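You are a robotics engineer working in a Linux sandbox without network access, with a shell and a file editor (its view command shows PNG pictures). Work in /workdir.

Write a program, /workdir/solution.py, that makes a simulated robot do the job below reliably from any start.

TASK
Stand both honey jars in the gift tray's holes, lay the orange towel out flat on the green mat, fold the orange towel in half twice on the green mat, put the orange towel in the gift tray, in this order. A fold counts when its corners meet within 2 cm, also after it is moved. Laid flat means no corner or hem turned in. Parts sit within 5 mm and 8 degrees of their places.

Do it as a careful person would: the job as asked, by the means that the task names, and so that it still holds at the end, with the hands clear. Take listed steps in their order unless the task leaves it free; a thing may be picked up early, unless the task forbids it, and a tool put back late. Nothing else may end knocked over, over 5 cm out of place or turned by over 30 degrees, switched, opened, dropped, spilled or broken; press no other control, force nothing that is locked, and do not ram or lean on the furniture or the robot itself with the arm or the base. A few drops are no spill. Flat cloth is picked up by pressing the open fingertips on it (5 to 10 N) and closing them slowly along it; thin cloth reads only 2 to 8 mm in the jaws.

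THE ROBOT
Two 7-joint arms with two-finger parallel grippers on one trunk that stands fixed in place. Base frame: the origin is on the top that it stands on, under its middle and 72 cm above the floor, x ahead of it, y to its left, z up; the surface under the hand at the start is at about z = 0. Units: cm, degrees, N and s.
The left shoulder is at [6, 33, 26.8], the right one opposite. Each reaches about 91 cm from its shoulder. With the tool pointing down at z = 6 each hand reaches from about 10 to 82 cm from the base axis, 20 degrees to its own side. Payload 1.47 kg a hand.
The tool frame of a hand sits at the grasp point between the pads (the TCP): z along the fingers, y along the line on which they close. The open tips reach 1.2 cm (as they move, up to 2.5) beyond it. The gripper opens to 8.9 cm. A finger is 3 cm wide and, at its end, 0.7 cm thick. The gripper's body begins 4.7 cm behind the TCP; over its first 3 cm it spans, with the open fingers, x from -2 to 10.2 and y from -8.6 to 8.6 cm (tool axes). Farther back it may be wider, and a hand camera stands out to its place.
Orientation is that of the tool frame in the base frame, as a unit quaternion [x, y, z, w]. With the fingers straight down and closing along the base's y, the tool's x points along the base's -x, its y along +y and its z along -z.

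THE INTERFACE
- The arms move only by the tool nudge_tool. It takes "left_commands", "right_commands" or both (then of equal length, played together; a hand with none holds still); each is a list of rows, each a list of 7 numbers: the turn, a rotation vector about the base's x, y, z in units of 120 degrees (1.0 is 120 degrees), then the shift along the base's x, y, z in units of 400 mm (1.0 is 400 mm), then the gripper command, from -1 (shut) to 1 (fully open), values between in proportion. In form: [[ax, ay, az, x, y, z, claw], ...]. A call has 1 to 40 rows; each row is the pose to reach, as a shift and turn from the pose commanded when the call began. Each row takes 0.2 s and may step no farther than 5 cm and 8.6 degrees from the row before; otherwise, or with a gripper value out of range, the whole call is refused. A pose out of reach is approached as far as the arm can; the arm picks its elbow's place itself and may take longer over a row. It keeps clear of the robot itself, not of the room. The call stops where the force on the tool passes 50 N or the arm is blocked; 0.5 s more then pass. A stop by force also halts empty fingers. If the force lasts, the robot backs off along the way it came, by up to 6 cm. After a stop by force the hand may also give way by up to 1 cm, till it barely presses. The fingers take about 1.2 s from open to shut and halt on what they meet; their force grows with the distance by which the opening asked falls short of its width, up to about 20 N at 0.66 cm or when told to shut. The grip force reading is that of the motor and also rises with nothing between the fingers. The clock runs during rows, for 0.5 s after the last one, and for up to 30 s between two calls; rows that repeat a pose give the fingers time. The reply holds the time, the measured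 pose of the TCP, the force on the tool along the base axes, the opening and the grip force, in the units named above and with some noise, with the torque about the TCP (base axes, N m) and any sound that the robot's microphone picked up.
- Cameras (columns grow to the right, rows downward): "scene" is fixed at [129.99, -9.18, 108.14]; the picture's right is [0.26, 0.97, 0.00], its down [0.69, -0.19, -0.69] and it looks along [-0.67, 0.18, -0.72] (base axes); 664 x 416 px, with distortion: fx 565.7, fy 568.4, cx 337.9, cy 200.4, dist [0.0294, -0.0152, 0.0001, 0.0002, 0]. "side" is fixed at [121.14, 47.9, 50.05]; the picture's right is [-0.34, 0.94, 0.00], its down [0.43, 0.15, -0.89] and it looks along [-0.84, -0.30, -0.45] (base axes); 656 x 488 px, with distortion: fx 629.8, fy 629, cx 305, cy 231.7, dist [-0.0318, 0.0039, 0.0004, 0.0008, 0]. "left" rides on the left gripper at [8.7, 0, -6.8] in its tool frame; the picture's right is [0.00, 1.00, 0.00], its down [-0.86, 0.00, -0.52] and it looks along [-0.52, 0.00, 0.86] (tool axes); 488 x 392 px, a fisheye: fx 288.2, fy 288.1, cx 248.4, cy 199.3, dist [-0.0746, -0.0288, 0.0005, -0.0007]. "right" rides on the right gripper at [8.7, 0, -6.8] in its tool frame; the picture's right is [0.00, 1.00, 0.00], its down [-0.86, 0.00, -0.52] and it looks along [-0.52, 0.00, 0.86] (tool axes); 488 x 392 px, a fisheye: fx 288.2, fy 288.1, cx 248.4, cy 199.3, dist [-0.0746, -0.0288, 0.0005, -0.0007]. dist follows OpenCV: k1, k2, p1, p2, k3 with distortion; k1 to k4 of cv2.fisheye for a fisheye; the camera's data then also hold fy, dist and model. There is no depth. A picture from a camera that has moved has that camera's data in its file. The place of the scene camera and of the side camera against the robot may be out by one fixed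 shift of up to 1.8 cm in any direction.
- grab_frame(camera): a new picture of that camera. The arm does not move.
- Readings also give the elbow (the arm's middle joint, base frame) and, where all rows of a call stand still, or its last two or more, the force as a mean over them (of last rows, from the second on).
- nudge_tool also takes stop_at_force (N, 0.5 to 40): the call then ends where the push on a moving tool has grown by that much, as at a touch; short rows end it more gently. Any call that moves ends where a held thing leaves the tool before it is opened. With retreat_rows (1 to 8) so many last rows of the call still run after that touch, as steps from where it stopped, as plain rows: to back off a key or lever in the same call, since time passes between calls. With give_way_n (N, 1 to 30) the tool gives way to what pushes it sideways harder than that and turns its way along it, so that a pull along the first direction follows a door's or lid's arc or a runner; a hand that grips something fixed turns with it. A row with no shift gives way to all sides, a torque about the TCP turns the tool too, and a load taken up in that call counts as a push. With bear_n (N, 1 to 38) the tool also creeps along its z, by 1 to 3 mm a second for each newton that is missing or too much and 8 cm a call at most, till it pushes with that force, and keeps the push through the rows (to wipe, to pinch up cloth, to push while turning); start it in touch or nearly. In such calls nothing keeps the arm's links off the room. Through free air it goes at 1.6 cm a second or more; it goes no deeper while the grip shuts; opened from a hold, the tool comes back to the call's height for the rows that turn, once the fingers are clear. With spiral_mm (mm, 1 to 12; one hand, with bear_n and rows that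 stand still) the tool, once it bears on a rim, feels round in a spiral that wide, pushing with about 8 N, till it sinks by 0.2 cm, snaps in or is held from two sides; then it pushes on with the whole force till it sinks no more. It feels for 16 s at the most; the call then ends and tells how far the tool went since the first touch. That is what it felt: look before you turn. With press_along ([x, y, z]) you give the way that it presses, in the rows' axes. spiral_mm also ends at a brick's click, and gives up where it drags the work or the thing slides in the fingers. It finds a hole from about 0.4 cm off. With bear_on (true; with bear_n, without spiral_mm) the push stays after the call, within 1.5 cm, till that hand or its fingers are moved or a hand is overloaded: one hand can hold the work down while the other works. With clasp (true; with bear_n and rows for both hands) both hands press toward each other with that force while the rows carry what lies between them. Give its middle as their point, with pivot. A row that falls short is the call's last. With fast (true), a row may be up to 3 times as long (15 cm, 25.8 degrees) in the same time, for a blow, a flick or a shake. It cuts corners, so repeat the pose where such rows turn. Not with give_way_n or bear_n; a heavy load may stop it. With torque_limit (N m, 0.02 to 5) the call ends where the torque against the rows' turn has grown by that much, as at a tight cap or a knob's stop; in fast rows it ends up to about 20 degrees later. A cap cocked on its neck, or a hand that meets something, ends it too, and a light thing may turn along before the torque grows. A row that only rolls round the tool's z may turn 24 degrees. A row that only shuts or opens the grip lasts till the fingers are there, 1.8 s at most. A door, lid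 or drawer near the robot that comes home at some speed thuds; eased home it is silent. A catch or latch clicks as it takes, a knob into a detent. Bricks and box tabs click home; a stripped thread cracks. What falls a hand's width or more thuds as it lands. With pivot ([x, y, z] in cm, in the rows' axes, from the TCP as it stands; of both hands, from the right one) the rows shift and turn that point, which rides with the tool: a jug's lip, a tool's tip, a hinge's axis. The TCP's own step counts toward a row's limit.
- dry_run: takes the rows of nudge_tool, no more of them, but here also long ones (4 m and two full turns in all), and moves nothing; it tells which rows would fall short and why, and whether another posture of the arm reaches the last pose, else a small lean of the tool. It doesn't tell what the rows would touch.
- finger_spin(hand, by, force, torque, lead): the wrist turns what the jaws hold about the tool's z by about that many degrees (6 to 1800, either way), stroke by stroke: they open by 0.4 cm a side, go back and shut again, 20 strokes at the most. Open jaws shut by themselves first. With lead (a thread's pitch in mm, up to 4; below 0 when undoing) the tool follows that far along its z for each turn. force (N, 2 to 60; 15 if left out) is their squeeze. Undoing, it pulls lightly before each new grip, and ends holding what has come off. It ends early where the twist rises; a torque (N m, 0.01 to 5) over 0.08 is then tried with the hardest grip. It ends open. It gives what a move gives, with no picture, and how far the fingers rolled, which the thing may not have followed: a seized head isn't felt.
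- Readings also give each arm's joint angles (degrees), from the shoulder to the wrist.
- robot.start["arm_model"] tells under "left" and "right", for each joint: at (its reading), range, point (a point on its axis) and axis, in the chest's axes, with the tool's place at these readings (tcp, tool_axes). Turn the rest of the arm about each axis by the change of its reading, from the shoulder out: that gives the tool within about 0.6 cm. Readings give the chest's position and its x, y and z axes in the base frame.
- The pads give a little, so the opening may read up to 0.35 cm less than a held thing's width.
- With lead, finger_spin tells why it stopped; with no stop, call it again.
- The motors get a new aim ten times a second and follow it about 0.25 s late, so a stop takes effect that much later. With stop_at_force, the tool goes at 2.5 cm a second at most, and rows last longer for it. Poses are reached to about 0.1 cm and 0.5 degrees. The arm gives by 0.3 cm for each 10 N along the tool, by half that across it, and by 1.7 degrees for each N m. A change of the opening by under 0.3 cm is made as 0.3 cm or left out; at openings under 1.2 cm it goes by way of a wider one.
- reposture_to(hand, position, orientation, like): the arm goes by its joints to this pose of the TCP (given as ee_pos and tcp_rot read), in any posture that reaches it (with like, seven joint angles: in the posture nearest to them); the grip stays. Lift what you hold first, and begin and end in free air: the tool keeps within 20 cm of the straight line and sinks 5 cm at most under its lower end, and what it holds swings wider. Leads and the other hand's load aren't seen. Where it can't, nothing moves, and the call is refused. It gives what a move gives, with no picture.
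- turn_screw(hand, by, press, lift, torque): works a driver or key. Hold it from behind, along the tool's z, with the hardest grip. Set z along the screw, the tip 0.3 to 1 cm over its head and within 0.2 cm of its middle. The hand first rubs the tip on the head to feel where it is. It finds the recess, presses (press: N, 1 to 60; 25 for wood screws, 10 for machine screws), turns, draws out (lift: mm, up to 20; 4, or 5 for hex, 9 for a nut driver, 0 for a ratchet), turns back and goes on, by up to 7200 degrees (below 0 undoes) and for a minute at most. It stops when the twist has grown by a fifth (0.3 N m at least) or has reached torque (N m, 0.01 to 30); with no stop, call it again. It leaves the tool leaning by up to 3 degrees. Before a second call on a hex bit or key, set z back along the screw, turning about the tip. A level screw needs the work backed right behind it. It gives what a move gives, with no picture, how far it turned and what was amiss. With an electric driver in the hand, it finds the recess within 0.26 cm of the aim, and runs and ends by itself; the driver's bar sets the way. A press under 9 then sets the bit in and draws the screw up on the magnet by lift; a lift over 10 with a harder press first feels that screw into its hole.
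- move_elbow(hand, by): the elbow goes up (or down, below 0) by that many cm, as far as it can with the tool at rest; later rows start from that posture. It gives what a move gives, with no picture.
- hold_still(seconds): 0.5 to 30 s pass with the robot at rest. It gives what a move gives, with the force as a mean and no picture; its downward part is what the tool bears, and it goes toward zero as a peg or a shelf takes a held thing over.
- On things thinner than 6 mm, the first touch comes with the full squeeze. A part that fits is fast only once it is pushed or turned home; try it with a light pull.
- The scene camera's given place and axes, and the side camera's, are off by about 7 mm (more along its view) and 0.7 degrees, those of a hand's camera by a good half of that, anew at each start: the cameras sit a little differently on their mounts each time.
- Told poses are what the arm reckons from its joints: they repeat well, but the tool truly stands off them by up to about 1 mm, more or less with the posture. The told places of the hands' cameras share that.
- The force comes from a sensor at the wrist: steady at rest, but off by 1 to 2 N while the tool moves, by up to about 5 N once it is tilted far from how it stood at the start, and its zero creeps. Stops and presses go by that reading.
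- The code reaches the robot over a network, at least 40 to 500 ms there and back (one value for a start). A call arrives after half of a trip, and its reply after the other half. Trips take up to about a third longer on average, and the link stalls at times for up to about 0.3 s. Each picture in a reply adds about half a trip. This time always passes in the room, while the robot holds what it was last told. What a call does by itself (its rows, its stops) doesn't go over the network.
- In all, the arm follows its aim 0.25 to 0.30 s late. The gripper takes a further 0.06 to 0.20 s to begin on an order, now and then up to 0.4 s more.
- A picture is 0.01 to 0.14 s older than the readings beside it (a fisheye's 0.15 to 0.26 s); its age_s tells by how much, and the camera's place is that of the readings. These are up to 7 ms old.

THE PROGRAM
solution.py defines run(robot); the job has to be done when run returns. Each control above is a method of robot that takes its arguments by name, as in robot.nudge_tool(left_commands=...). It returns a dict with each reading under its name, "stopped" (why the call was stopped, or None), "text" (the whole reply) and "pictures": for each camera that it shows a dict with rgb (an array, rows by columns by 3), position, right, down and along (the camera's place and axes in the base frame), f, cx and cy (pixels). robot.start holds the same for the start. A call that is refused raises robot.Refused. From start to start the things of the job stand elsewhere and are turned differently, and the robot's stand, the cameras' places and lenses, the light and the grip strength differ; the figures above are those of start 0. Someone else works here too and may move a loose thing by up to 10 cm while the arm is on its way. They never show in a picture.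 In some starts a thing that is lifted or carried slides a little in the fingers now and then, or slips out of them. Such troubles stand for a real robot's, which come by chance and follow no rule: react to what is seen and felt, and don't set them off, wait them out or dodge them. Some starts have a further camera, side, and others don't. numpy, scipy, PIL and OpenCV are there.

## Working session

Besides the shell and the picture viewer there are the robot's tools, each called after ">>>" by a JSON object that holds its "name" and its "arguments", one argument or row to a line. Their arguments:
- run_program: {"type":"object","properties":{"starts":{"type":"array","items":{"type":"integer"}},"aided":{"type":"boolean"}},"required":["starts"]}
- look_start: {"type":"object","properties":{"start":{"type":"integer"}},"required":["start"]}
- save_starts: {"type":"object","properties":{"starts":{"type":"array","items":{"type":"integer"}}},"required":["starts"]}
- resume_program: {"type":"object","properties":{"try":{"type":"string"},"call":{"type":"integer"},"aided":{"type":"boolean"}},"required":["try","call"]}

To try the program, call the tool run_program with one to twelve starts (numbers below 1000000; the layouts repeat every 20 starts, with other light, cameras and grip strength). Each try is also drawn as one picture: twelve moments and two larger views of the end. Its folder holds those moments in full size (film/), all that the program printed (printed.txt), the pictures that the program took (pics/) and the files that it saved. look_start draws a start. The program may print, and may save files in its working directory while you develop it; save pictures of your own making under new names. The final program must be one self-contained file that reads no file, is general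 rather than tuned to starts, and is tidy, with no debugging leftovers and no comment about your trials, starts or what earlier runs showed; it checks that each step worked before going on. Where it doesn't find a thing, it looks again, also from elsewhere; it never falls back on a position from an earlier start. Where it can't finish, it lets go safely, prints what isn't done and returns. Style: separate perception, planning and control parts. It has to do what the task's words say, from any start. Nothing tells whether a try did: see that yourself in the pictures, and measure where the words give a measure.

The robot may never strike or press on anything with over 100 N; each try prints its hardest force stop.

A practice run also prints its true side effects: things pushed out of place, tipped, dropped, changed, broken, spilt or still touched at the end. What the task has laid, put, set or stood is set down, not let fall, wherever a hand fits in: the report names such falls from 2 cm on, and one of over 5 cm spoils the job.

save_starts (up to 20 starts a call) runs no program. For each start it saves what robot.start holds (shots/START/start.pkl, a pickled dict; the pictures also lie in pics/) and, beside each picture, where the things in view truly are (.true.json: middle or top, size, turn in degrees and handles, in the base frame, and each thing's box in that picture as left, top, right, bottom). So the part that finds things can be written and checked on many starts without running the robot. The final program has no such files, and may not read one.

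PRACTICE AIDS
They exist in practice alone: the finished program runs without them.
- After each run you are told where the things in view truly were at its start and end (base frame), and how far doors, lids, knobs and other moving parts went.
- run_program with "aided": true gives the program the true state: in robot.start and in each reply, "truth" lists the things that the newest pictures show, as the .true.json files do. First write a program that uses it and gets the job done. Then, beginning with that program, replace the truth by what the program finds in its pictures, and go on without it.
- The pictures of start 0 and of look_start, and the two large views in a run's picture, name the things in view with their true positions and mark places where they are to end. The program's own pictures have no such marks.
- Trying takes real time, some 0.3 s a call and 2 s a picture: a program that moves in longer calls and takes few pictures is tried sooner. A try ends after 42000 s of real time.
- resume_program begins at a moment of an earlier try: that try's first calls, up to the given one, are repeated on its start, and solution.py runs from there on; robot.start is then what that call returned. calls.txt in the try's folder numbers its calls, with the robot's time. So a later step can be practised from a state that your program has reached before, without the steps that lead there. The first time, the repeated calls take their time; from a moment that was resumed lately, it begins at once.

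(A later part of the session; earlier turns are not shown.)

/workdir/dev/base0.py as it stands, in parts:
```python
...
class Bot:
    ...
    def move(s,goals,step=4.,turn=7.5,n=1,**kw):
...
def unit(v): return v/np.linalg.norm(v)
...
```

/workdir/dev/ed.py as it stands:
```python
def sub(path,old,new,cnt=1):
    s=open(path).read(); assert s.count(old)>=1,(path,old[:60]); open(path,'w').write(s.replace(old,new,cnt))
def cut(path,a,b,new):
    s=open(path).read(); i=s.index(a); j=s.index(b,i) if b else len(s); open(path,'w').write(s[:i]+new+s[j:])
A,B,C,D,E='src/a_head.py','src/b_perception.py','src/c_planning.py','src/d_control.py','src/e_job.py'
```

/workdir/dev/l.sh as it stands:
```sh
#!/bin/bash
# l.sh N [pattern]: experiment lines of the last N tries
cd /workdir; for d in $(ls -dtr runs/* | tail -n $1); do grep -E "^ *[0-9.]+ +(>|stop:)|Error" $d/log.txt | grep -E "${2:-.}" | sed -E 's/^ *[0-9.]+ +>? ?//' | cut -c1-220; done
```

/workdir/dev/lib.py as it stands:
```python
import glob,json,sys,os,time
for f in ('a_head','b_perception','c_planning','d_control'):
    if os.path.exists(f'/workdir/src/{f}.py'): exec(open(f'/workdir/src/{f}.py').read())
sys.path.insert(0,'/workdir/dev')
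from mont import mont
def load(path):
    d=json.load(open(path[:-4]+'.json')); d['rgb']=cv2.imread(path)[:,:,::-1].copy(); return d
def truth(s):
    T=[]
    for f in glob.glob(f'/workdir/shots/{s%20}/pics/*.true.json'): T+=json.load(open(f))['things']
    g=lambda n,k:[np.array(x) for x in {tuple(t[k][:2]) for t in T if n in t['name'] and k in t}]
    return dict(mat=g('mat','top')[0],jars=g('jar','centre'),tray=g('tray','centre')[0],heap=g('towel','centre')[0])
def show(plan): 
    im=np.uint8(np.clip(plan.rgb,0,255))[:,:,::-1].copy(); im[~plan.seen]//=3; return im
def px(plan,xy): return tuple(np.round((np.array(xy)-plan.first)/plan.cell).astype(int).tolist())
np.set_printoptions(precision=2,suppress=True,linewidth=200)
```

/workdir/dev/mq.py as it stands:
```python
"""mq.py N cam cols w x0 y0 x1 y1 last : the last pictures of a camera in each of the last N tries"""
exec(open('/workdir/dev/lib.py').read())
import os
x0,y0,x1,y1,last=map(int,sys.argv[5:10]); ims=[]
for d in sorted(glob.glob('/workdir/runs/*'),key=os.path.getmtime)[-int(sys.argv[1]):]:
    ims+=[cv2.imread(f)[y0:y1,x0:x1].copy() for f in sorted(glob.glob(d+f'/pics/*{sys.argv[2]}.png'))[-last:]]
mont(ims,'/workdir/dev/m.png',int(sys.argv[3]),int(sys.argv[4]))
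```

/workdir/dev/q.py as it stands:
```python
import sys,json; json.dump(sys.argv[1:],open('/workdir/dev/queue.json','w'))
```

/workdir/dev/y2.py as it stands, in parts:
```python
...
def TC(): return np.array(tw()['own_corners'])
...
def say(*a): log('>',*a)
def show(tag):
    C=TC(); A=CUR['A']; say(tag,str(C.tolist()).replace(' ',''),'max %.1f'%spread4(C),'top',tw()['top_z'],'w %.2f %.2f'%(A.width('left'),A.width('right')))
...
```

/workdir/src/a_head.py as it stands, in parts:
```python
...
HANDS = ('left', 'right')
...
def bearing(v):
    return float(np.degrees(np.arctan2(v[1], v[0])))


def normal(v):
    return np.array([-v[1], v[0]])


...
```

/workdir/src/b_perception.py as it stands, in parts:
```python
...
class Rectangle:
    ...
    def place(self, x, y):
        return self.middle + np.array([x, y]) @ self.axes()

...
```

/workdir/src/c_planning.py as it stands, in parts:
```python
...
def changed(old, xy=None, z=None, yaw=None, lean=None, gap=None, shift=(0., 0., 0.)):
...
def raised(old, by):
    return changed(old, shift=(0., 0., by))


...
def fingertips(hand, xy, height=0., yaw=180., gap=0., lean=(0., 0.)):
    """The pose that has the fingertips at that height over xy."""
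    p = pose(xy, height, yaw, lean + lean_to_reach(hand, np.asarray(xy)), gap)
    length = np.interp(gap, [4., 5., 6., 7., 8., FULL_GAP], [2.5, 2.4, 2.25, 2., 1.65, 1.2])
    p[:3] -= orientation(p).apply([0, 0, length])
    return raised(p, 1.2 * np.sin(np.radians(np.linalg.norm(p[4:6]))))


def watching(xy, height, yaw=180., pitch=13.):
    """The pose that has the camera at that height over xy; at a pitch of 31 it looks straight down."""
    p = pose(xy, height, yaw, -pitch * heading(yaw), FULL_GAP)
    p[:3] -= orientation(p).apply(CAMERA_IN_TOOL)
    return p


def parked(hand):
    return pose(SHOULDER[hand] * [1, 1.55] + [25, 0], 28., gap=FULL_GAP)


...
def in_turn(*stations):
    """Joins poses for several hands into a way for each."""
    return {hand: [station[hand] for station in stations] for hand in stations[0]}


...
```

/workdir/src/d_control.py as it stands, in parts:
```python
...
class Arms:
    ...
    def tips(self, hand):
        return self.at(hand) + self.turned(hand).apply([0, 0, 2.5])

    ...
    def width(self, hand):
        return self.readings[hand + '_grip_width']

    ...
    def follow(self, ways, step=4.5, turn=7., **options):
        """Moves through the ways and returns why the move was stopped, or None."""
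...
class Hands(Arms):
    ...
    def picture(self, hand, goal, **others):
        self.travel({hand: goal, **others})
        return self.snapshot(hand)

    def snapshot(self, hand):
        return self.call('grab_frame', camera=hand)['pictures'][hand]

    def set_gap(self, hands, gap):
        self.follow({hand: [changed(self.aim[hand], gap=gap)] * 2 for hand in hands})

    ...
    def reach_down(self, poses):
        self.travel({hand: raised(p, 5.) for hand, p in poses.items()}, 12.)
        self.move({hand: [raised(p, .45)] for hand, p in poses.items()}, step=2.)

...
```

View /workdir/dev/m.png

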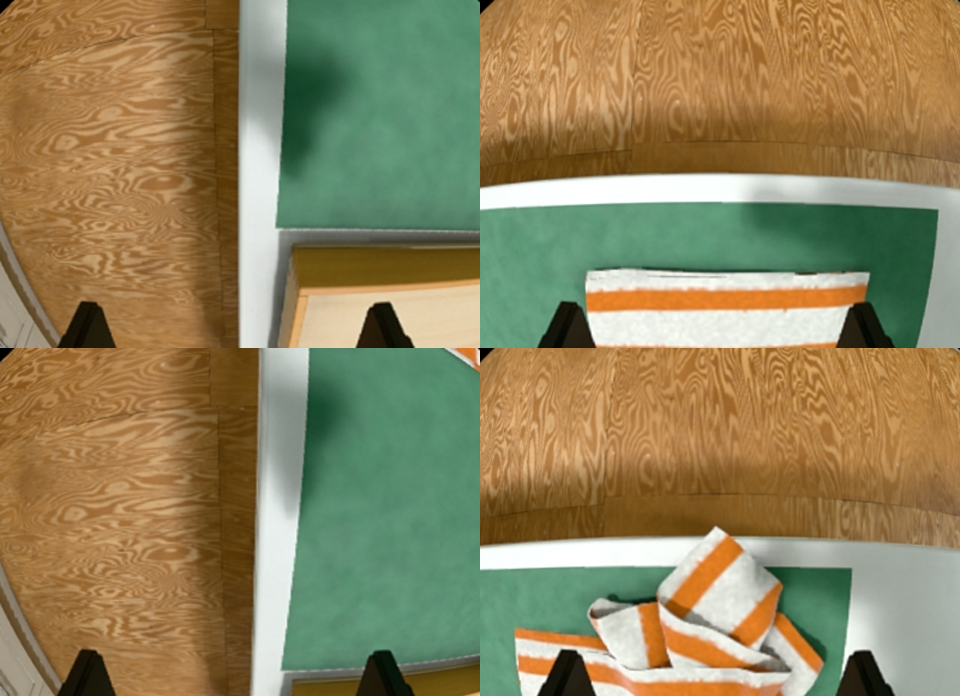

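```bash
cd /workdir
cat >> dev/y2lib.py <<'E'
TRAY=np.array([42.5,48.])
def side():
    C=TC()[:,:2].mean(0); H.picture('left',watching(C+[-4,-10.],24.,180.,20.),right=parked('right'))
def turnflat():
    C=TC()[:,:2].mean(0); a=np.array([*(C-[7.8,10.9]),180.]); b=np.array([TRAY[0],TRAY[1]-29.,90.])
    st=lambda k,z:{h:fingertips(h,Rectangle((a+k*(b-a))[:2],(a+k*(b-a))[2],0).place(1.,s),z,225.-90*k+0) for h,s in (('left',-7.),('right',7.))}
    H.reach_down(st(0,0.))
    H.follow(in_turn(dict(H.aim),*[st(k,.3) for k in np.linspace(0,1,10)[1:]]),step=1.,bear_n=3.)
    H.move({h:[raised(H.aim[h],6.)] for h in HANDS}); show('flat')
    H.picture('left',watching(b[:2]+[4,0],24.,180.,20.),right=parked('right'))
E
python3 dev/q.py "ridge([5.,1.3],rows=6,force=12.,yawl=180.,offset=-.3);comb(pic=False);turnflat()"
```

```text
(no output)
```

>>> {"name": "resume_program", "arguments": {
  "try": "033_start1",
  "call": 118,
  "aided": true
}}

```text
start 1: the program ran to its end; ended at 333 s after 18 calls; force stops 0; side effects: none; picture: runs/044_start1/film.png
truly, at the start (base frame, cm): little honey jar middle [32.7, 19.0, 3.8], turned 65.0 degrees; little honey jar middle [39.1, 28.3, 3.8], turned 114.0 degrees; orange towel middle [44.5, -22.0, 2.1], its own corners [[33.7, -31.2, 0.6], [35.2, -22.8, 0.1], [56.4, -16.7, 0.7], [40.2, -26.2, 5.6]], 20% lying open; green mat top [35.0, 10.5, 0.0], turned 90.0 degrees; gift tray top [42.5, 48.0, 0.5], turned 90.0 degrees; gift tray middle [39.0, 48.0, 1.8], turned 90.0 degrees
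truly, at the end (base frame, cm): little honey jar middle [24.8, 40.8, 4.3], turned 114.0 degrees; little honey jar middle [24.9, 54.8, 4.3], turned 157.0 degrees; orange towel middle [48.7, 11.0, 0.8], its own corners [[60.9, 4.4, 0.3], [49.1, 10.7, 0.1], [59.9, 17.7, 0.1], [60.6, 18.1, 0.4]], 32% lying open; green mat top [35.0, 10.5, 0.0], turned 90.0 degrees; gift tray top [42.5, 48.0, 0.5], turned 90.0 degrees; gift tray middle [39.0, 48.0, 1.8], turned 90.0 degrees; hive feeder middle [32.0, 23.2, -26.3], turned 90.0 degrees
```

```bash
cd /workdir; dev/l.sh 1; python3 dev/mq.py 1 left 1 600 44 0 444 330 1; tail -3 $(ls -dtr runs/* | tail -1)/calls.txt
```

```text
ridge([5.,1.3],rows=6,force=12.,yawl=180.,offset=-.3);comb(pic=False);turnflat()
g1.3 top 1.9 1.6 bot 1.8 1.1 w 1.37 1.37 F 12 13
g0.0 top 1.9 1.7 bot 1.8 1.0 w 0.29 0.36 F 4 6
hang top 14.0 13.9 bot 17.3 16.6 w 0.29 0.36
laid [[61.4,0.4,0.2],[48.1,0.1,0.1],[52.5,12.4,0.1],[52.7,13.1,0.4]] max 15.4 top 3.1 w 0.29 0.31
F2 [[61.5,0.4,0.2],[48.1,0.1,0.1],[52.1,12.3,0.1],[52.3,13.1,0.4]] max 15.7 top 3.0 w 2.95 3.05
stop: stopped in row 22 (right hand): the arm was blocked (hand on the other arm); the commanded pose is now the mea l[48.4,14.7,2.7] w0.00 r[40.2,2.4,2.5] w0.00 goal [ 49.5  20.    2.8 135.    0.    0.    0. ] [ 35.5  2
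flat [[60.9,4.4,0.3],[49.1,10.7,0.1],[59.9,17.7,0.1],[60.6,18.1,0.4]] max 13.7 top 3.8 w 0.00 0.00
134 328.6 s nudge_tool
135 333.2 s nudge_tool
136 333.3 s grab_frame
```

View /workdir/dev/m.png

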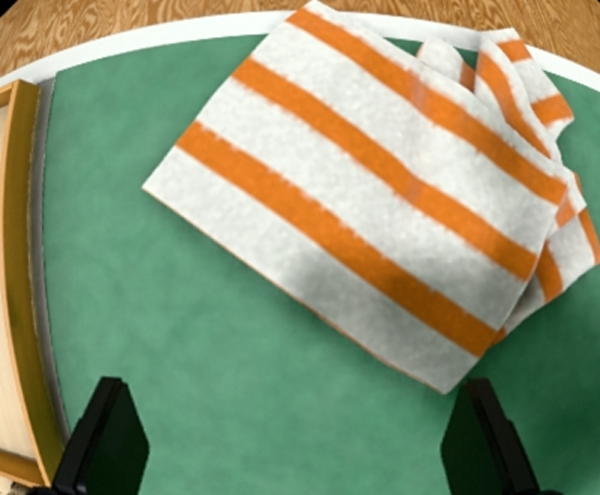

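```bash
cd /workdir && cat >> dev/y2lib.py <<'E'
def seeded(gaps,up=3.,force=8.,offset=-.3,inset=1.3,pics=1,rows=3,yawl=0.,rgap=5.,back=0.,lift=True,down=None):
    C0=TC(); y=C0[:,1].mean()+offset; x=C0[:,0].mean()
    L=fingertips('left',(x+inset,y),0.,yawl,gaps[0]); R=fingertips('right',(x+21.7-1.3,y),0.,180.,rgap)
    H.reach_down({'left':raised(L,1.5),'right':R})
    def note(g):
        d=(TC()-C0)[:,1]
        say('g%.1f top %.1f %.1f bot %.1f %.1f dx %.1f w %.2f %.2f'%(g,-d[3],d[2],-d[0],d[1],(TC()-C0)[:,0].mean(),H.width('left'),H.width('right')))
        if pics: H.snapshot('left')
    H.follow({'right':[changed(H.aim['right'],gap=g) for g in np.linspace(rgap,1.3,6)]},bear_n=force)
    H.set_gap(['right'],0.); R=H.aim['right']
    H.move({'right':[changed(R,shift=(-back,0,up))]+([] if down is None else [raised(R,down)])},step=1.5)
    H.move({'left':[raised(L,.45)]},step=1.)
    for a,b in zip(gaps[:1]+gaps,gaps):
        H.follow({'left':[changed(H.aim['left'],gap=g) for g in np.linspace(a,b,rows+1)[1:]]},bear_n=force)
        if pics or b==gaps[-1]: note(b)
    H.set_gap(['left'],0.); note(0)
    if lift:
        H.move({'left':[raised(H.aim['left'],17.)]*4,'right':[raised(R,17.)]*4},step=2.5); z=H.tips('left')[2]-TC()[:,2]
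        say('hang top %.1f %.1f bot %.1f %.1f w %.2f %.2f'%(z[3],z[2],z[0],z[1],H.width('left'),H.width('right')))
        if pics: H.snapshot('left')
E
python3 dev/q.py "seeded([5.,3.5,1.3],up=3.)" "seeded([6.,4.5,1.3],up=7.,back=1.)"
```

```text
(no output)
```

>>> {"name": "resume_program", "arguments": {
  "try": "033_start1",
  "call": 118,
  "aided": true
}}

```text
start 1: the program ran to its end; ended at 308 s after 17 calls; force stops 0; side effects: gift towel is still touched; picture: runs/045_start1/film.png
truly, at the start (base frame, cm): little honey jar middle [32.7, 19.0, 3.8], turned 65.0 degrees; little honey jar middle [39.1, 28.3, 3.8], turned 114.0 degrees; orange towel middle [44.5, -22.0, 2.1], its own corners [[33.7, -31.2, 0.6], [35.2, -22.8, 0.1], [56.4, -16.7, 0.7], [40.2, -26.2, 5.6]], 20% lying open; green mat top [35.0, 10.5, 0.0], turned 90.0 degrees; gift tray top [42.5, 48.0, 0.5], turned 90.0 degrees; gift tray middle [39.0, 48.0, 1.8], turned 90.0 degrees
truly, at the end (base frame, cm): little honey jar middle [24.8, 40.8, 4.3], turned 114.0 degrees; little honey jar middle [24.9, 54.8, 4.3], turned 157.0 degrees; orange towel middle [40.5, 2.3, 10.5], its own corners [[30.4, 2.0, 2.6], [31.2, 0.8, 2.8], [30.5, 0.6, 3.7], [30.3, 2.8, 4.6]], 7% lying open; green mat top [35.0, 10.5, 0.0], turned 90.0 degrees; gift tray top [42.5, 48.0, 0.5], turned 90.0 degrees
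```

>>> {"name": "resume_program", "arguments": {
  "try": "033_start1",
  "call": 118,
  "aided": true
}}

```text
start 1: the program ran to its end; ended at 313 s after 17 calls; force stops 0; side effects: gift towel is still touched; picture: runs/046_start1/film.png
truly, at the start (base frame, cm): little honey jar middle [32.7, 19.0, 3.8], turned 65.0 degrees; little honey jar middle [39.1, 28.3, 3.8], turned 114.0 degrees; orange towel middle [44.5, -22.0, 2.1], its own corners [[33.7, -31.2, 0.6], [35.2, -22.8, 0.1], [56.4, -16.7, 0.7], [40.2, -26.2, 5.6]], 20% lying open; green mat top [35.0, 10.5, 0.0], turned 90.0 degrees; gift tray top [42.5, 48.0, 0.5], turned 90.0 degrees; gift tray middle [39.0, 48.0, 1.8], turned 90.0 degrees
truly, at the end (base frame, cm): little honey jar middle [24.8, 40.8, 4.3], turned 114.0 degrees; little honey jar middle [24.9, 54.8, 4.3], turned 157.0 degrees; orange towel middle [40.2, 2.3, 11.0], its own corners [[30.1, 3.8, 3.2], [30.5, 0.7, 4.8], [30.1, -0.4, 5.0], [29.8, 4.8, 5.7]], 7% lying open; green mat top [35.0, 10.5, 0.0], turned 90.0 degrees; gift tray top [42.5, 48.0, 0.5], turned 90.0 degrees
```

```bash
cd /workdir; dev/l.sh 2; python3 dev/mq.py 2 left 5 240 168 150 328 300 5
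```

```text
seeded([5.,3.5,1.3],up=3.)
g5.0 top 0.2 0.1 bot 0.2 0.2 dx 2.1 w 5.04 0.43
g3.5 top 1.0 0.6 bot 1.0 0.6 dx 1.8 w 3.48 0.43
g1.3 top 2.1 1.4 bot 2.0 1.4 dx 1.1 w 1.32 0.43
g0.0 top 3.6 1.4 bot 2.4 1.4 dx 1.0 w 0.29 0.43
hang top 12.4 13.3 bot 14.4 14.1 w 0.29 0.43
seeded([6.,4.5,1.3],up=7.,back=1.)
g6.0 top 0.5 0.2 bot 0.5 0.2 dx 3.1 w 6.07 0.53
g4.5 top 1.2 0.8 bot 1.2 0.8 dx 2.9 w 4.56 0.53
g1.3 top 2.8 2.1 bot 2.7 2.1 dx 2.1 w 1.27 0.53
g0.0 top 3.4 2.6 bot 2.9 2.6 dx 1.8 w 0.41 0.53
hang top 11.3 12.1 bot 13.7 12.1 w 0.41 0.53
```

View /workdir/dev/m.png

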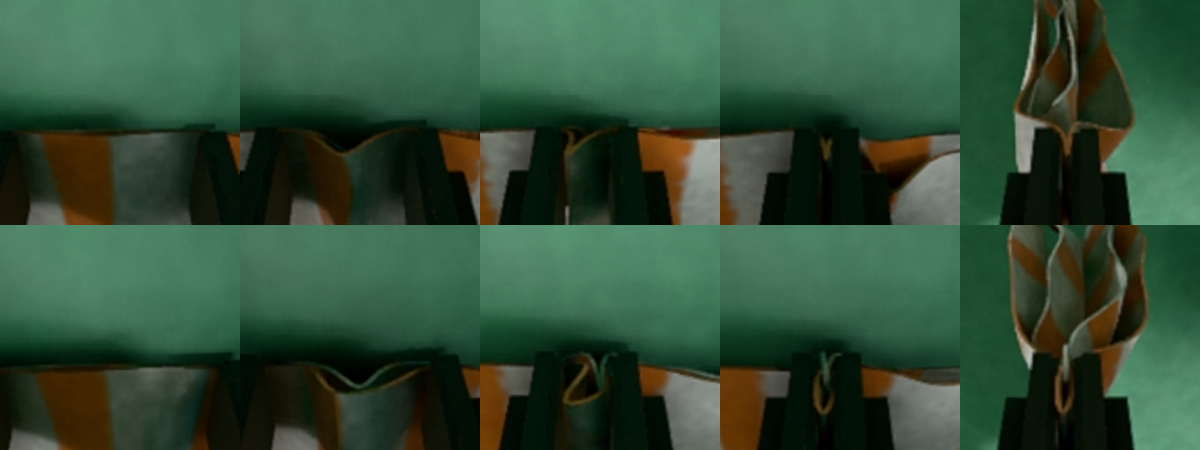

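```bash
cd /workdir && python3 dev/q.py "seeded([4.,2.7,1.2],up=4.,rgap=4.2,inset=1.7,back=.5)" "seeded([4.,2.7,1.2],up=4.,rgap=4.2,inset=1.7,back=.5,offset=.15)" "seeded([4.4,3.,1.6],up=4.,rgap=4.4,inset=1.7,back=.5,offset=-.7)"
```

```text
(no output)
```

>>> {"name": "resume_program", "arguments": {
  "try": "033_start1",
  "call": 118,
  "aided": true
}}

```text
start 1: the program ran to its end; ended at 311 s after 17 calls; force stops 0; side effects: gift towel is still touched; picture: runs/047_start1/film.png
truly, at the start (base frame, cm): little honey jar middle [32.7, 19.0, 3.8], turned 65.0 degrees; little honey jar middle [39.1, 28.3, 3.8], turned 114.0 degrees; orange towel middle [44.5, -22.0, 2.1], its own corners [[33.7, -31.2, 0.6], [35.2, -22.8, 0.1], [56.4, -16.7, 0.7], [40.2, -26.2, 5.6]], 20% lying open; green mat top [35.0, 10.5, 0.0], turned 90.0 degrees; gift tray top [42.5, 48.0, 0.5], turned 90.0 degrees; gift tray middle [39.0, 48.0, 1.8], turned 90.0 degrees
truly, at the end (base frame, cm): little honey jar middle [24.8, 40.8, 4.3], turned 114.0 degrees; little honey jar middle [24.9, 54.8, 4.3], turned 157.0 degrees; orange towel middle [42.6, 2.2, 8.8], its own corners [[36.4, 6.3, 0.1], [38.9, -4.4, 0.8], [30.9, 0.6, 3.0], [31.8, 2.3, 3.1]], 13% lying open; green mat top [35.0, 10.5, 0.0], turned 90.0 degrees; gift tray top [42.5, 48.0, 0.5], turned 90.0 degrees
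```

>>> {"name": "resume_program", "arguments": {
  "try": "033_start1",
  "call": 118,
  "aided": true
}}

```text
start 1: the program ran to its end; ended at 315 s after 17 calls; force stops 0; side effects: gift towel is still touched; picture: runs/048_start1/film.png
truly, at the start (base frame, cm): little honey jar middle [32.7, 19.0, 3.8], turned 65.0 degrees; little honey jar middle [39.1, 28.3, 3.8], turned 114.0 degrees; orange towel middle [44.5, -22.0, 2.1], its own corners [[33.7, -31.2, 0.6], [35.2, -22.8, 0.1], [56.4, -16.7, 0.7], [40.2, -26.2, 5.6]], 20% lying open; green mat top [35.0, 10.5, 0.0], turned 90.0 degrees; gift tray top [42.5, 48.0, 0.5], turned 90.0 degrees; gift tray middle [39.0, 48.0, 1.8], turned 90.0 degrees
truly, at the end (base frame, cm): little honey jar middle [24.8, 40.8, 4.3], turned 114.0 degrees; little honey jar middle [24.9, 54.8, 4.3], turned 157.0 degrees; orange towel middle [40.6, 2.7, 10.4], its own corners [[30.5, 3.5, 2.7], [31.5, 1.8, 2.7], [31.4, 1.1, 3.3], [30.6, 3.9, 3.4]], 8% lying open; green mat top [35.0, 10.5, 0.0], turned 90.0 degrees; gift tray top [42.5, 48.0, 0.5], turned 90.0 degrees
```

>>> {"name": "resume_program", "arguments": {
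  "try": "033_start1",
  "call": 118,
  "aided": true
}}

```text
start 1: the program ran to its end; ended at 315 s after 17 calls; force stops 0; side effects: gift towel is still touched; picture: runs/049_start1/film.png
truly, at the start (base frame, cm): little honey jar middle [32.7, 19.0, 3.8], turned 65.0 degrees; little honey jar middle [39.1, 28.3, 3.8], turned 114.0 degrees; orange towel middle [44.5, -22.0, 2.1], its own corners [[33.7, -31.2, 0.6], [35.2, -22.8, 0.1], [56.4, -16.7, 0.7], [40.2, -26.2, 5.6]], 20% lying open; green mat top [35.0, 10.5, 0.0], turned 90.0 degrees; gift tray top [42.5, 48.0, 0.5], turned 90.0 degrees; gift tray middle [39.0, 48.0, 1.8], turned 90.0 degrees
truly, at the end (base frame, cm): little honey jar middle [24.8, 40.8, 4.3], turned 114.0 degrees; little honey jar middle [24.9, 54.8, 4.3], turned 157.0 degrees; orange towel middle [42.6, 1.8, 8.5], its own corners [[36.8, 6.7, 0.1], [38.6, -5.0, 0.8], [30.7, 0.2, 3.2], [31.7, 1.8, 3.1]], 13% lying open; green mat top [35.0, 10.5, 0.0], turned 90.0 degrees; gift tray top [42.5, 48.0, 0.5], turned 90.0 degrees
```

```bash
cd /workdir; dev/l.sh 3; python3 dev/mq.py 3 left 4 250 178 160 318 290 4
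```

```text
seeded([4.,2.7,1.2],up=4.,rgap=4.2,inset=1.7,back=.5)
g4.0 top 0.1 0.0 bot 0.1 0.0 dx 1.7 w 4.01 0.36
g2.7 top 0.8 0.4 bot 0.8 0.4 dx 1.4 w 2.71 0.36
g1.2 top 1.5 1.1 bot 1.4 0.7 dx 1.1 w 1.25 0.36
g0.0 top 1.8 1.5 bot 1.4 0.7 dx 1.0 w 0.29 0.36
hang top 13.9 14.0 bot 16.9 16.2 w 0.29 0.36
seeded([4.,2.7,1.2],up=4.,rgap=4.2,inset=1.7,back=.5,offset=.15)
g4.0 top -0.0 0.1 bot -0.0 0.0 dx 1.7 w 4.01 0.29
g2.7 top 0.7 0.6 bot 0.7 0.5 dx 1.4 w 2.69 0.29
g1.2 top 1.5 1.3 bot 1.5 1.2 dx 0.9 w 1.20 0.29
g0.0 top 1.7 1.5 bot 1.6 1.5 dx 0.7 w 0.41 0.29
hang top 13.6 13.7 bot 14.3 14.3 w 0.36 0.29
seeded([4.4,3.,1.6],up=4.,rgap=4.4,inset=1.7,back=.5,offset=-.7)
g4.4 top 0.1 0.0 bot 0.1 0.0 dx 1.8 w 4.44 0.43
g3.0 top 0.8 0.3 bot 0.8 0.3 dx 1.5 w 2.95 0.43
g1.6 top 1.3 1.0 bot 0.9 0.3 dx 1.4 w 1.63 0.43
g0.0 top 1.9 1.3 bot 0.9 0.3 dx 1.4 w 0.29 0.43
hang top 13.9 13.8 bot 16.9 16.2 w 0.29 0.43
```

View /workdir/dev/m.png

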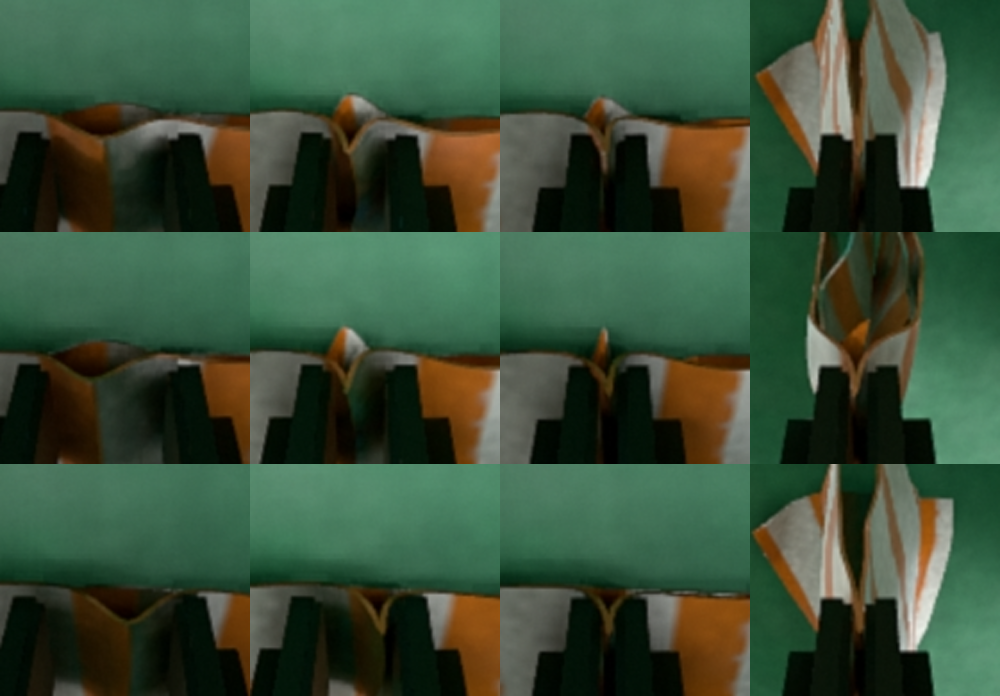

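```bash
cd /workdir && python3 dev/q.py "seeded([7.6,6.,4.5,3.,1.4],up=6.,rgap=4.2,inset=1.9,back=.7,force=7.)" "seeded([7.6,6.,4.5,3.,1.4],up=10.,rgap=4.2,inset=2.2,back=1.8,force=7.,offset=0.)"
```

```text
(no output)
```

>>> {"name": "resume_program", "arguments": {
  "try": "033_start1",
  "call": 118,
  "aided": true
}}

```text
start 1: the program ran to its end; ended at 312 s after 21 calls; force stops 0; side effects: gift towel is still touched; picture: runs/050_start1/film.png
truly, at the start (base frame, cm): little honey jar middle [32.7, 19.0, 3.8], turned 65.0 degrees; little honey jar middle [39.1, 28.3, 3.8], turned 114.0 degrees; orange towel middle [44.5, -22.0, 2.1], its own corners [[33.7, -31.2, 0.6], [35.2, -22.8, 0.1], [56.4, -16.7, 0.7], [40.2, -26.2, 5.6]], 20% lying open; green mat top [35.0, 10.5, 0.0], turned 90.0 degrees; gift tray top [42.5, 48.0, 0.5], turned 90.0 degrees; gift tray middle [39.0, 48.0, 1.8], turned 90.0 degrees
truly, at the end (base frame, cm): little honey jar middle [24.8, 40.8, 4.3], turned 114.0 degrees; little honey jar middle [24.9, 54.8, 4.3], turned 157.0 degrees; orange towel middle [40.4, 2.3, 10.9], its own corners [[30.3, 3.3, 3.0], [30.1, 1.1, 4.5], [30.2, 0.7, 4.6], [30.1, 4.1, 5.2]], 6% lying open; green mat top [35.0, 10.5, 0.0], turned 90.0 degrees; gift tray top [42.5, 48.0, 0.5], turned 90.0 degrees
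```

>>> {"name": "resume_program", "arguments": {
  "try": "033_start1",
  "call": 118,
  "aided": true
}}

```text
start 1: the program ran to its end; ended at 312 s after 21 calls; force stops 0; side effects: gift towel is still touched; picture: runs/051_start1/film.png
truly, at the start (base frame, cm): little honey jar middle [32.7, 19.0, 3.8], turned 65.0 degrees; little honey jar middle [39.1, 28.3, 3.8], turned 114.0 degrees; orange towel middle [44.5, -22.0, 2.1], its own corners [[33.7, -31.2, 0.6], [35.2, -22.8, 0.1], [56.4, -16.7, 0.7], [40.2, -26.2, 5.6]], 20% lying open; green mat top [35.0, 10.5, 0.0], turned 90.0 degrees; gift tray top [42.5, 48.0, 0.5], turned 90.0 degrees; gift tray middle [39.0, 48.0, 1.8], turned 90.0 degrees
truly, at the end (base frame, cm): little honey jar middle [24.8, 40.8, 4.3], turned 114.0 degrees; little honey jar middle [24.9, 54.8, 4.3], turned 157.0 degrees; orange towel middle [43.8, 2.3, 8.8], its own corners [[38.9, 11.1, 0.1], [45.3, -5.6, 0.9], [31.0, 1.9, 5.0], [32.1, 1.8, 6.4]], 18% lying open; green mat top [35.0, 10.5, 0.0], turned 90.0 degrees; gift tray top [42.5, 48.0, 0.5], turned 90.0 degrees
```

```bash
cd /workdir; dev/l.sh 2; python3 dev/mq.py 2 left 7 200 158 170 338 310 7
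```

```text
seeded([7.6,6.,4.5,3.,1.4],up=6.,rgap=4.2,inset=1.9,back=.7,force=7.)
g7.6 top 0.4 0.3 bot 0.4 0.2 dx 2.5 w 7.56 0.36
g6.0 top 1.3 0.8 bot 1.2 0.7 dx 2.3 w 6.00 0.36
g4.5 top 2.0 1.5 bot 1.9 1.5 dx 1.9 w 4.49 0.36
g3.0 top 2.9 2.2 bot 2.7 2.1 dx 1.5 w 2.95 0.36
g1.4 top 3.5 2.6 bot 3.0 2.5 dx 1.3 w 1.63 0.36
g0.0 top 3.9 2.7 bot 3.0 2.7 dx 1.2 w 0.72 0.36
hang top 11.7 12.3 bot 13.9 12.4 w 0.53 0.36
seeded([7.6,6.,4.5,3.,1.4],up=10.,rgap=4.2,inset=2.2,back=1.8,force=7.,offset=0.)
g7.6 top 1.2 0.9 bot 1.1 0.9 dx 4.7 w 7.80 0.24
g6.0 top 2.1 1.6 bot 2.0 1.6 dx 4.4 w 5.95 0.24
g4.5 top 2.8 2.4 bot 2.6 2.4 dx 4.1 w 4.56 0.24
g3.0 top 3.6 3.1 bot 3.4 3.1 dx 3.6 w 3.00 0.24
g1.4 top 4.4 3.6 bot 4.0 3.6 dx 3.1 w 1.44 0.24
g0.0 top 4.5 3.7 bot 4.0 3.7 dx 3.1 w 1.20 0.24
hang top 10.5 12.0 bot 16.9 16.1 w 1.20 0.24
```

View /workdir/dev/m.png

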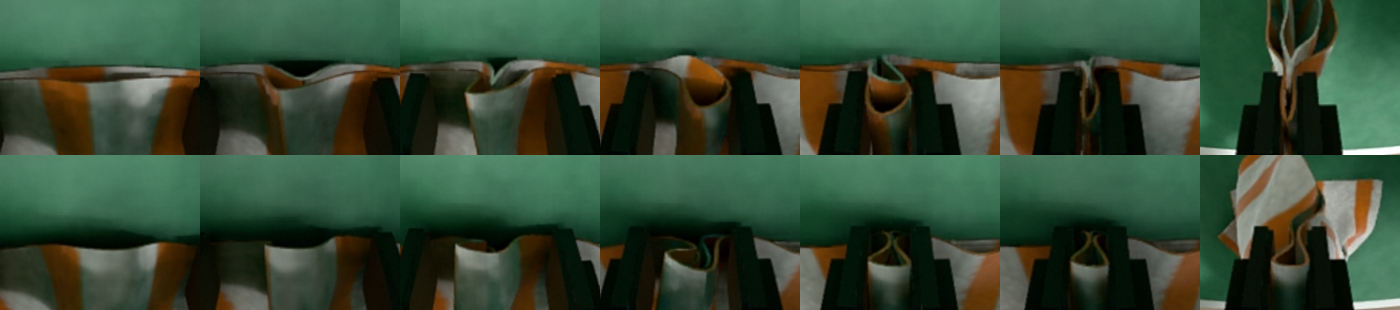

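```bash
cd /workdir && cat >> dev/y2lib.py <<'E'
def stats(cases,by=1.7):
    C0=TC(); y0=C0[:,1].mean()-.35; x=C0[:,0].mean(); ims=[]
    ks=[-6,0,6,-4,2,-2,4,-5,1,-3,3,-1,5]*2
    for k,(g,F,off,inset,tilt,dx) in zip(ks,cases):
        L=fingertips('left',(x+inset,y0+1.75*k+off),0.,0.,g,(tilt,0.))
        if ims: H.move({'left':[raised(L,2.),raised(L,.45)]})
        else: H.reach_down({'left':L})
        H.follow({'left':[H.aim['left']]+[changed(H.aim['left'],gap=g-by*s,shift=(dx*s,0,0)) for s in (.25,.5,.75,1)]},bear_n=F,press_along=[0,0,-1])
        im=H.snapshot('left')['rgb'][170:280,178:318,::-1]; im=cv2.resize(im,None,fx=1.6,fy=1.6,interpolation=cv2.INTER_CUBIC)
        im=np.uint8(255*(im/255.)**.65); cv2.putText(im,'g%g F%g o%g i%g t%g d%g'%(g,F,off,inset,tilt,dx),(2,14),0,.42,(0,0,0),1); ims.append(im)
        H.follow({'left':[changed(H.aim['left'],gap=g-by+(by+.3)*s,shift=(-dx*s,0,0)) for s in (.33,.66,1)]},bear_n=min(F,6),press_along=[0,0,-1])
        H.move({'left':[raised(H.aim['left'],2.)]})
    show('end'); ims+=[0*ims[0]]*(-len(ims)%5)
    cv2.imwrite('stats.png',np.vstack([np.hstack(ims[i:i+5]) for i in range(0,len(ims),5)]))
E
python3 dev/q.py "stats([(4,8,0,1.3,0,0),(4,20,0,1.3,0,0),(5,3,0,1.3,0,0),(5,8,0,1.3,0,0),(6,8,0,1.3,0,0),(4,8,0,-.7,0,0),(5,8,0,-.7,0,0),(4,8,0,1.8,15,0),(5,8,0,1.8,15,0),(4,8,0,1.,-15,0),(5,8,0,1.,-15,0),(4,8,0,1.3,0,-1.2),(4,8,0,1.3,0,1.2),(4,12,0,3,0,0),(5,12,0,3,0,0)])"
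```

```text
(no output)
```

>>> {"name": "resume_program", "arguments": {
  "try": "033_start1",
  "call": 118,
  "aided": true
}}

```text
start 1: the program ran to its end; ended at 392 s after 77 calls; force stops 0; side effects: none; picture: runs/052_start1/film.png
truly, at the start (base frame, cm): little honey jar middle [32.7, 19.0, 3.8], turned 65.0 degrees; little honey jar middle [39.1, 28.3, 3.8], turned 114.0 degrees; orange towel middle [44.5, -22.0, 2.1], its own corners [[33.7, -31.2, 0.6], [35.2, -22.8, 0.1], [56.4, -16.7, 0.7], [40.2, -26.2, 5.6]], 20% lying open; green mat top [35.0, 10.5, 0.0], turned 90.0 degrees; gift tray top [42.5, 48.0, 0.5], turned 90.0 degrees; gift tray middle [39.0, 48.0, 1.8], turned 90.0 degrees
truly, at the end (base frame, cm): little honey jar middle [24.8, 40.8, 4.3], turned 114.0 degrees; little honey jar middle [24.9, 54.8, 4.3], turned 157.0 degrees; orange towel middle [38.3, 0.3, 0.2], its own corners [[26.0, 14.2, 0.1], [30.3, -16.0, 0.1], [30.2, -16.1, 0.9], [26.0, 13.5, 0.3]], 50% lying open; green mat top [35.0, 10.5, 0.0], turned 90.0 degrees; gift tray top [42.5, 48.0, 0.5], turned 90.0 degrees; feed hole cork middle [31.5, -6.0, -30.0], turned 90.0 degrees; mating hive middle [15.8, 2.0, -24.8], turned 90.0 degrees; hive board middle [23.5, 2.0, -30.9], turned 90.0 degrees; hive feeder middle [32.0, 23.2, -26.3], turned 90.0 degrees; crown board middle [32.9, -25.5, -29.8], turned 90.0 degrees
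```

```bash
cd /workdir; dev/l.sh 1 | tail -n +2; cp $(ls -dtr runs/* | tail -1)/stats.png dev/m.png
```

```text
end [[26.0,14.2,0.1],[30.3,-16.0,0.1],[30.2,-16.1,0.9],[26.0,13.5,0.3]] max 30.6 top 1.1 w 5.33 8.88
```

View /workdir/dev/m.png

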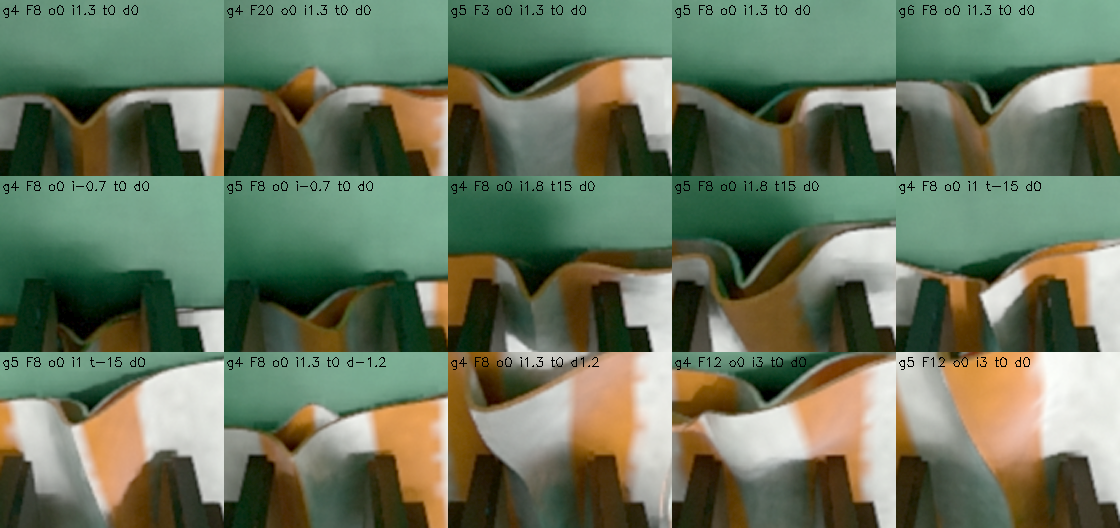

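```bash
cd /workdir && python3 - <<'E'
exec(open('dev/ed.py').read())
sub('dev/y2lib.py',"        L=fingertips('left',(x+inset,y0+1.75*k+off),0.,0.,g,(tilt,0.))","        C=TC()[:,:2]; u=unit(C[0]+C[3]-C[1]-C[2]); L=fingertips('left',C.mean(0)-normal(u)*inset+u*(1.75*k+off-.3),0.,bearing(u)-90,g,(tilt,0.))")
sub('dev/y2lib.py',"'g%g F%g o%g i%g t%g d%g'%(g,F,off,inset,tilt,dx)","'k%d g%g F%g i%g t%g'%(k,g,F,inset,tilt)")
sub('dev/y2lib.py',"ks=[-6,0,6,-4,2,-2,4,-5,1,-3,3,-1,5]*2","ks=[0,-4,4,-2,2,-5,1,-3,3,-1]*2")
E
python3 dev/q.py "stats([(5,4,0,1.,0,0)]*10,2.2)" "stats([(4.2,6,0,-.4,0,0)]*10,2.)"
```

```text
(no output)
```

>>> {"name": "resume_program", "arguments": {
  "try": "033_start1",
  "call": 118,
  "aided": true
}}

```text
start 1: the program ran to its end; ended at 357 s after 52 calls; force stops 0; side effects: none; picture: runs/053_start1/film.png
truly, at the start (base frame, cm): little honey jar middle [32.7, 19.0, 3.8], turned 65.0 degrees; little honey jar middle [39.1, 28.3, 3.8], turned 114.0 degrees; orange towel middle [44.5, -22.0, 2.1], its own corners [[33.7, -31.2, 0.6], [35.2, -22.8, 0.1], [56.4, -16.7, 0.7], [40.2, -26.2, 5.6]], 20% lying open; green mat top [35.0, 10.5, 0.0], turned 90.0 degrees; gift tray top [42.5, 48.0, 0.5], turned 90.0 degrees; gift tray middle [39.0, 48.0, 1.8], turned 90.0 degrees
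truly, at the end (base frame, cm): little honey jar middle [24.8, 40.8, 4.3], turned 114.0 degrees; little honey jar middle [24.9, 54.8, 4.3], turned 157.0 degrees; orange towel middle [39.3, 1.7, 0.3], its own corners [[28.0, 16.2, 0.1], [30.3, -13.8, 0.1], [30.0, -13.8, 0.9], [27.9, 15.3, 0.4]], 50% lying open; green mat top [35.0, 10.5, 0.0], turned 90.0 degrees; gift tray top [42.5, 48.0, 0.5], turned 90.0 degrees; mating hive middle [15.8, 2.0, -24.8], turned 90.0 degrees; feed hole cork middle [31.5, -6.0, -30.0], turned 90.0 degrees; hive board middle [23.5, 2.0, -30.9], turned 90.0 degrees; hive feeder middle [32.0, 23.2, -26.3], turned 90.0 degrees; crown board middle [32.9, -25.5, -29.8], turned 90.0 degrees; hive roof middle [16.0, -25.5, -27.4], turned 90.0 degrees
```

>>> {"name": "resume_program", "arguments": {
  "try": "033_start1",
  "call": 118,
  "aided": true
}}

```text
start 1: the program ran to its end; ended at 356 s after 52 calls; force stops 0; side effects: none; picture: runs/054_start1/film.png
truly, at the start (base frame, cm): little honey jar middle [32.7, 19.0, 3.8], turned 65.0 degrees; little honey jar middle [39.1, 28.3, 3.8], turned 114.0 degrees; orange towel middle [44.5, -22.0, 2.1], its own corners [[33.7, -31.2, 0.6], [35.2, -22.8, 0.1], [56.4, -16.7, 0.7], [40.2, -26.2, 5.6]], 20% lying open; green mat top [35.0, 10.5, 0.0], turned 90.0 degrees; gift tray top [42.5, 48.0, 0.5], turned 90.0 degrees; gift tray middle [39.0, 48.0, 1.8], turned 90.0 degrees
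truly, at the end (base frame, cm): little honey jar middle [24.8, 40.8, 4.3], turned 114.0 degrees; little honey jar middle [24.9, 54.8, 4.3], turned 157.0 degrees; orange towel middle [39.6, 1.6, 0.3], its own corners [[28.2, 16.0, 0.1], [30.6, -13.9, 0.1], [30.3, -14.0, 1.0], [28.1, 15.2, 0.3]], 49% lying open; green mat top [35.0, 10.5, 0.0], turned 90.0 degrees; gift tray top [42.5, 48.0, 0.5], turned 90.0 degrees; mating hive middle [15.8, 2.0, -24.8], turned 90.0 degrees; feed hole cork middle [31.5, -6.0, -30.0], turned 90.0 degrees; hive board middle [23.5, 2.0, -30.9], turned 90.0 degrees; hive feeder middle [32.0, 23.2, -26.3], turned 90.0 degrees; hive roof middle [16.0, -25.5, -27.4], turned 90.0 degrees; crown board middle [32.9, -25.5, -29.8], turned 90.0 degrees
```

```bash
cd /workdir; dev/l.sh 2 | grep end; python3 -c "
import cv2,glob,os,numpy as np
cv2.imwrite('dev/m.png',np.vstack([cv2.imread(d+'/stats.png') for d in sorted(glob.glob('runs/*'),key=os.path.getmtime)[-2:]]))"
```

```text
end [[28.0,16.2,0.1],[30.3,-13.8,0.1],[30.0,-13.8,0.9],[27.9,15.3,0.4]] max 30.1 top 1.6 w 5.33 8.88
end [[28.2,16.0,0.1],[30.6,-13.9,0.1],[30.3,-14.0,1.0],[28.1,15.2,0.3]] max 30.1 top 1.4 w 4.51 8.88
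```

View /workdir/dev/m.png

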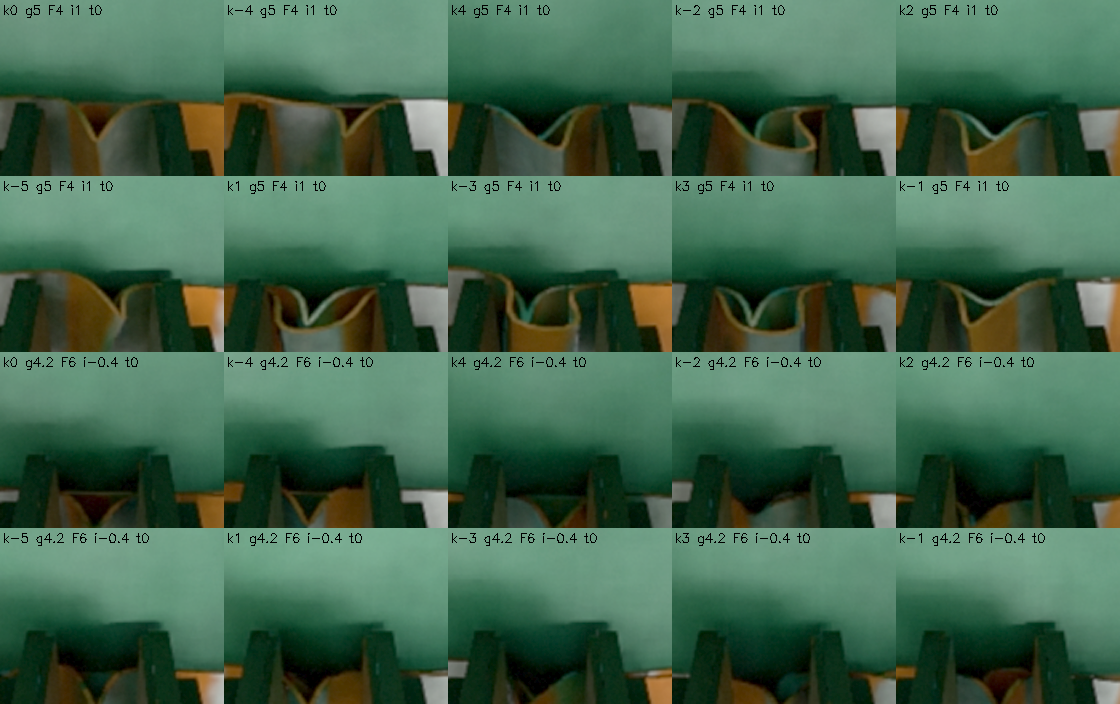

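```bash
cd /workdir && cat >> dev/y2lib.py <<'E'
def sloped(gaps,angle=40.,force=8.,offset=-.3,inset=.4,rin=.7,slack=.3,pics=1,yawl=0.,rgap=4.2,lift=True):
    C0=TC(); y=C0[:,1].mean()+offset; x=C0[:,0].mean()
    L=fingertips('left',(x+inset,y),0.,yawl,gaps[0]); R=fingertips('right',(x+21.7-rin,y),0.,180.,rgap)
    H.reach_down({'left':L,'right':R})
    def note(g):
        d=(TC()-C0)[:,1]
        say('g%.1f top %.1f %.1f bot %.1f %.1f dx %.1f w %.2f %.2f'%(g,-d[3],d[2],-d[0],d[1],(TC()-C0)[:,0].mean(),H.width('left'),H.width('right')),H.readings['right_wrist_force'])
        if pics: H.snapshot('left')
    H.follow({'left':[H.aim['left']]*6,'right':[changed(H.aim['right'],gap=g) for g in np.linspace(rgap,1.3,6)]},bear_n=force)
    H.set_gap(['right'],0.); R=H.aim['right']; r=21.7-inset-rin-3
    arc=[changed(R,shift=(-r+(r-slack)*np.cos(a),0,(r-slack)*np.sin(a))) for a in np.radians(np.linspace(0,angle,4)[1:])]
    H.move({'right':arc},step=2.); note(gaps[0])
    for a,b in zip(gaps,gaps[1:]):
        H.follow({'left':[changed(H.aim['left'],gap=g) for g in np.linspace(a,b,4)[1:]]},bear_n=force)
        if pics or b==gaps[-1]: note(b)
    H.set_gap(['left'],0.); note(0)
    if lift:
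        H.move({'left':[raised(H.aim['left'],17.)]*4,'right':[raised(R,17.)]*4},step=2.5); z=H.tips('left')[2]-TC()[:,2]
        say('hang top %.1f %.1f bot %.1f %.1f w %.2f %.2f'%(z[3],z[2],z[0],z[1],H.width('left'),H.width('right')))
        if pics: H.snapshot('left')
E
python3 dev/q.py "sloped([4.2,2.7,1.2])" "sloped([4.2,2.7,1.2],angle=55,inset=-.3,offset=0.)"
```

```text
(no output)
```

>>> {"name": "resume_program", "arguments": {
  "try": "033_start1",
  "call": 118,
  "aided": true
}}

```text
start 1: the program ran to its end; ended at 310 s after 15 calls; force stops 0; side effects: gift towel is still touched; picture: runs/055_start1/film.png
truly, at the start (base frame, cm): little honey jar middle [32.7, 19.0, 3.8], turned 65.0 degrees; little honey jar middle [39.1, 28.3, 3.8], turned 114.0 degrees; orange towel middle [44.5, -22.0, 2.1], its own corners [[33.7, -31.2, 0.6], [35.2, -22.8, 0.1], [56.4, -16.7, 0.7], [40.2, -26.2, 5.6]], 20% lying open; green mat top [35.0, 10.5, 0.0], turned 90.0 degrees; gift tray top [42.5, 48.0, 0.5], turned 90.0 degrees; gift tray middle [39.0, 48.0, 1.8], turned 90.0 degrees
truly, at the end (base frame, cm): little honey jar middle [24.8, 40.8, 4.3], turned 114.0 degrees; little honey jar middle [24.9, 54.8, 4.3], turned 157.0 degrees; orange towel middle [40.3, 2.4, 10.5], its own corners [[30.0, 3.7, 3.2], [31.1, 2.1, 3.0], [30.4, 0.2, 3.3], [30.2, 4.3, 3.6]], 7% lying open; green mat top [35.0, 10.5, 0.0], turned 90.0 degrees; gift tray top [42.5, 48.0, 0.5], turned 90.0 degrees
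```

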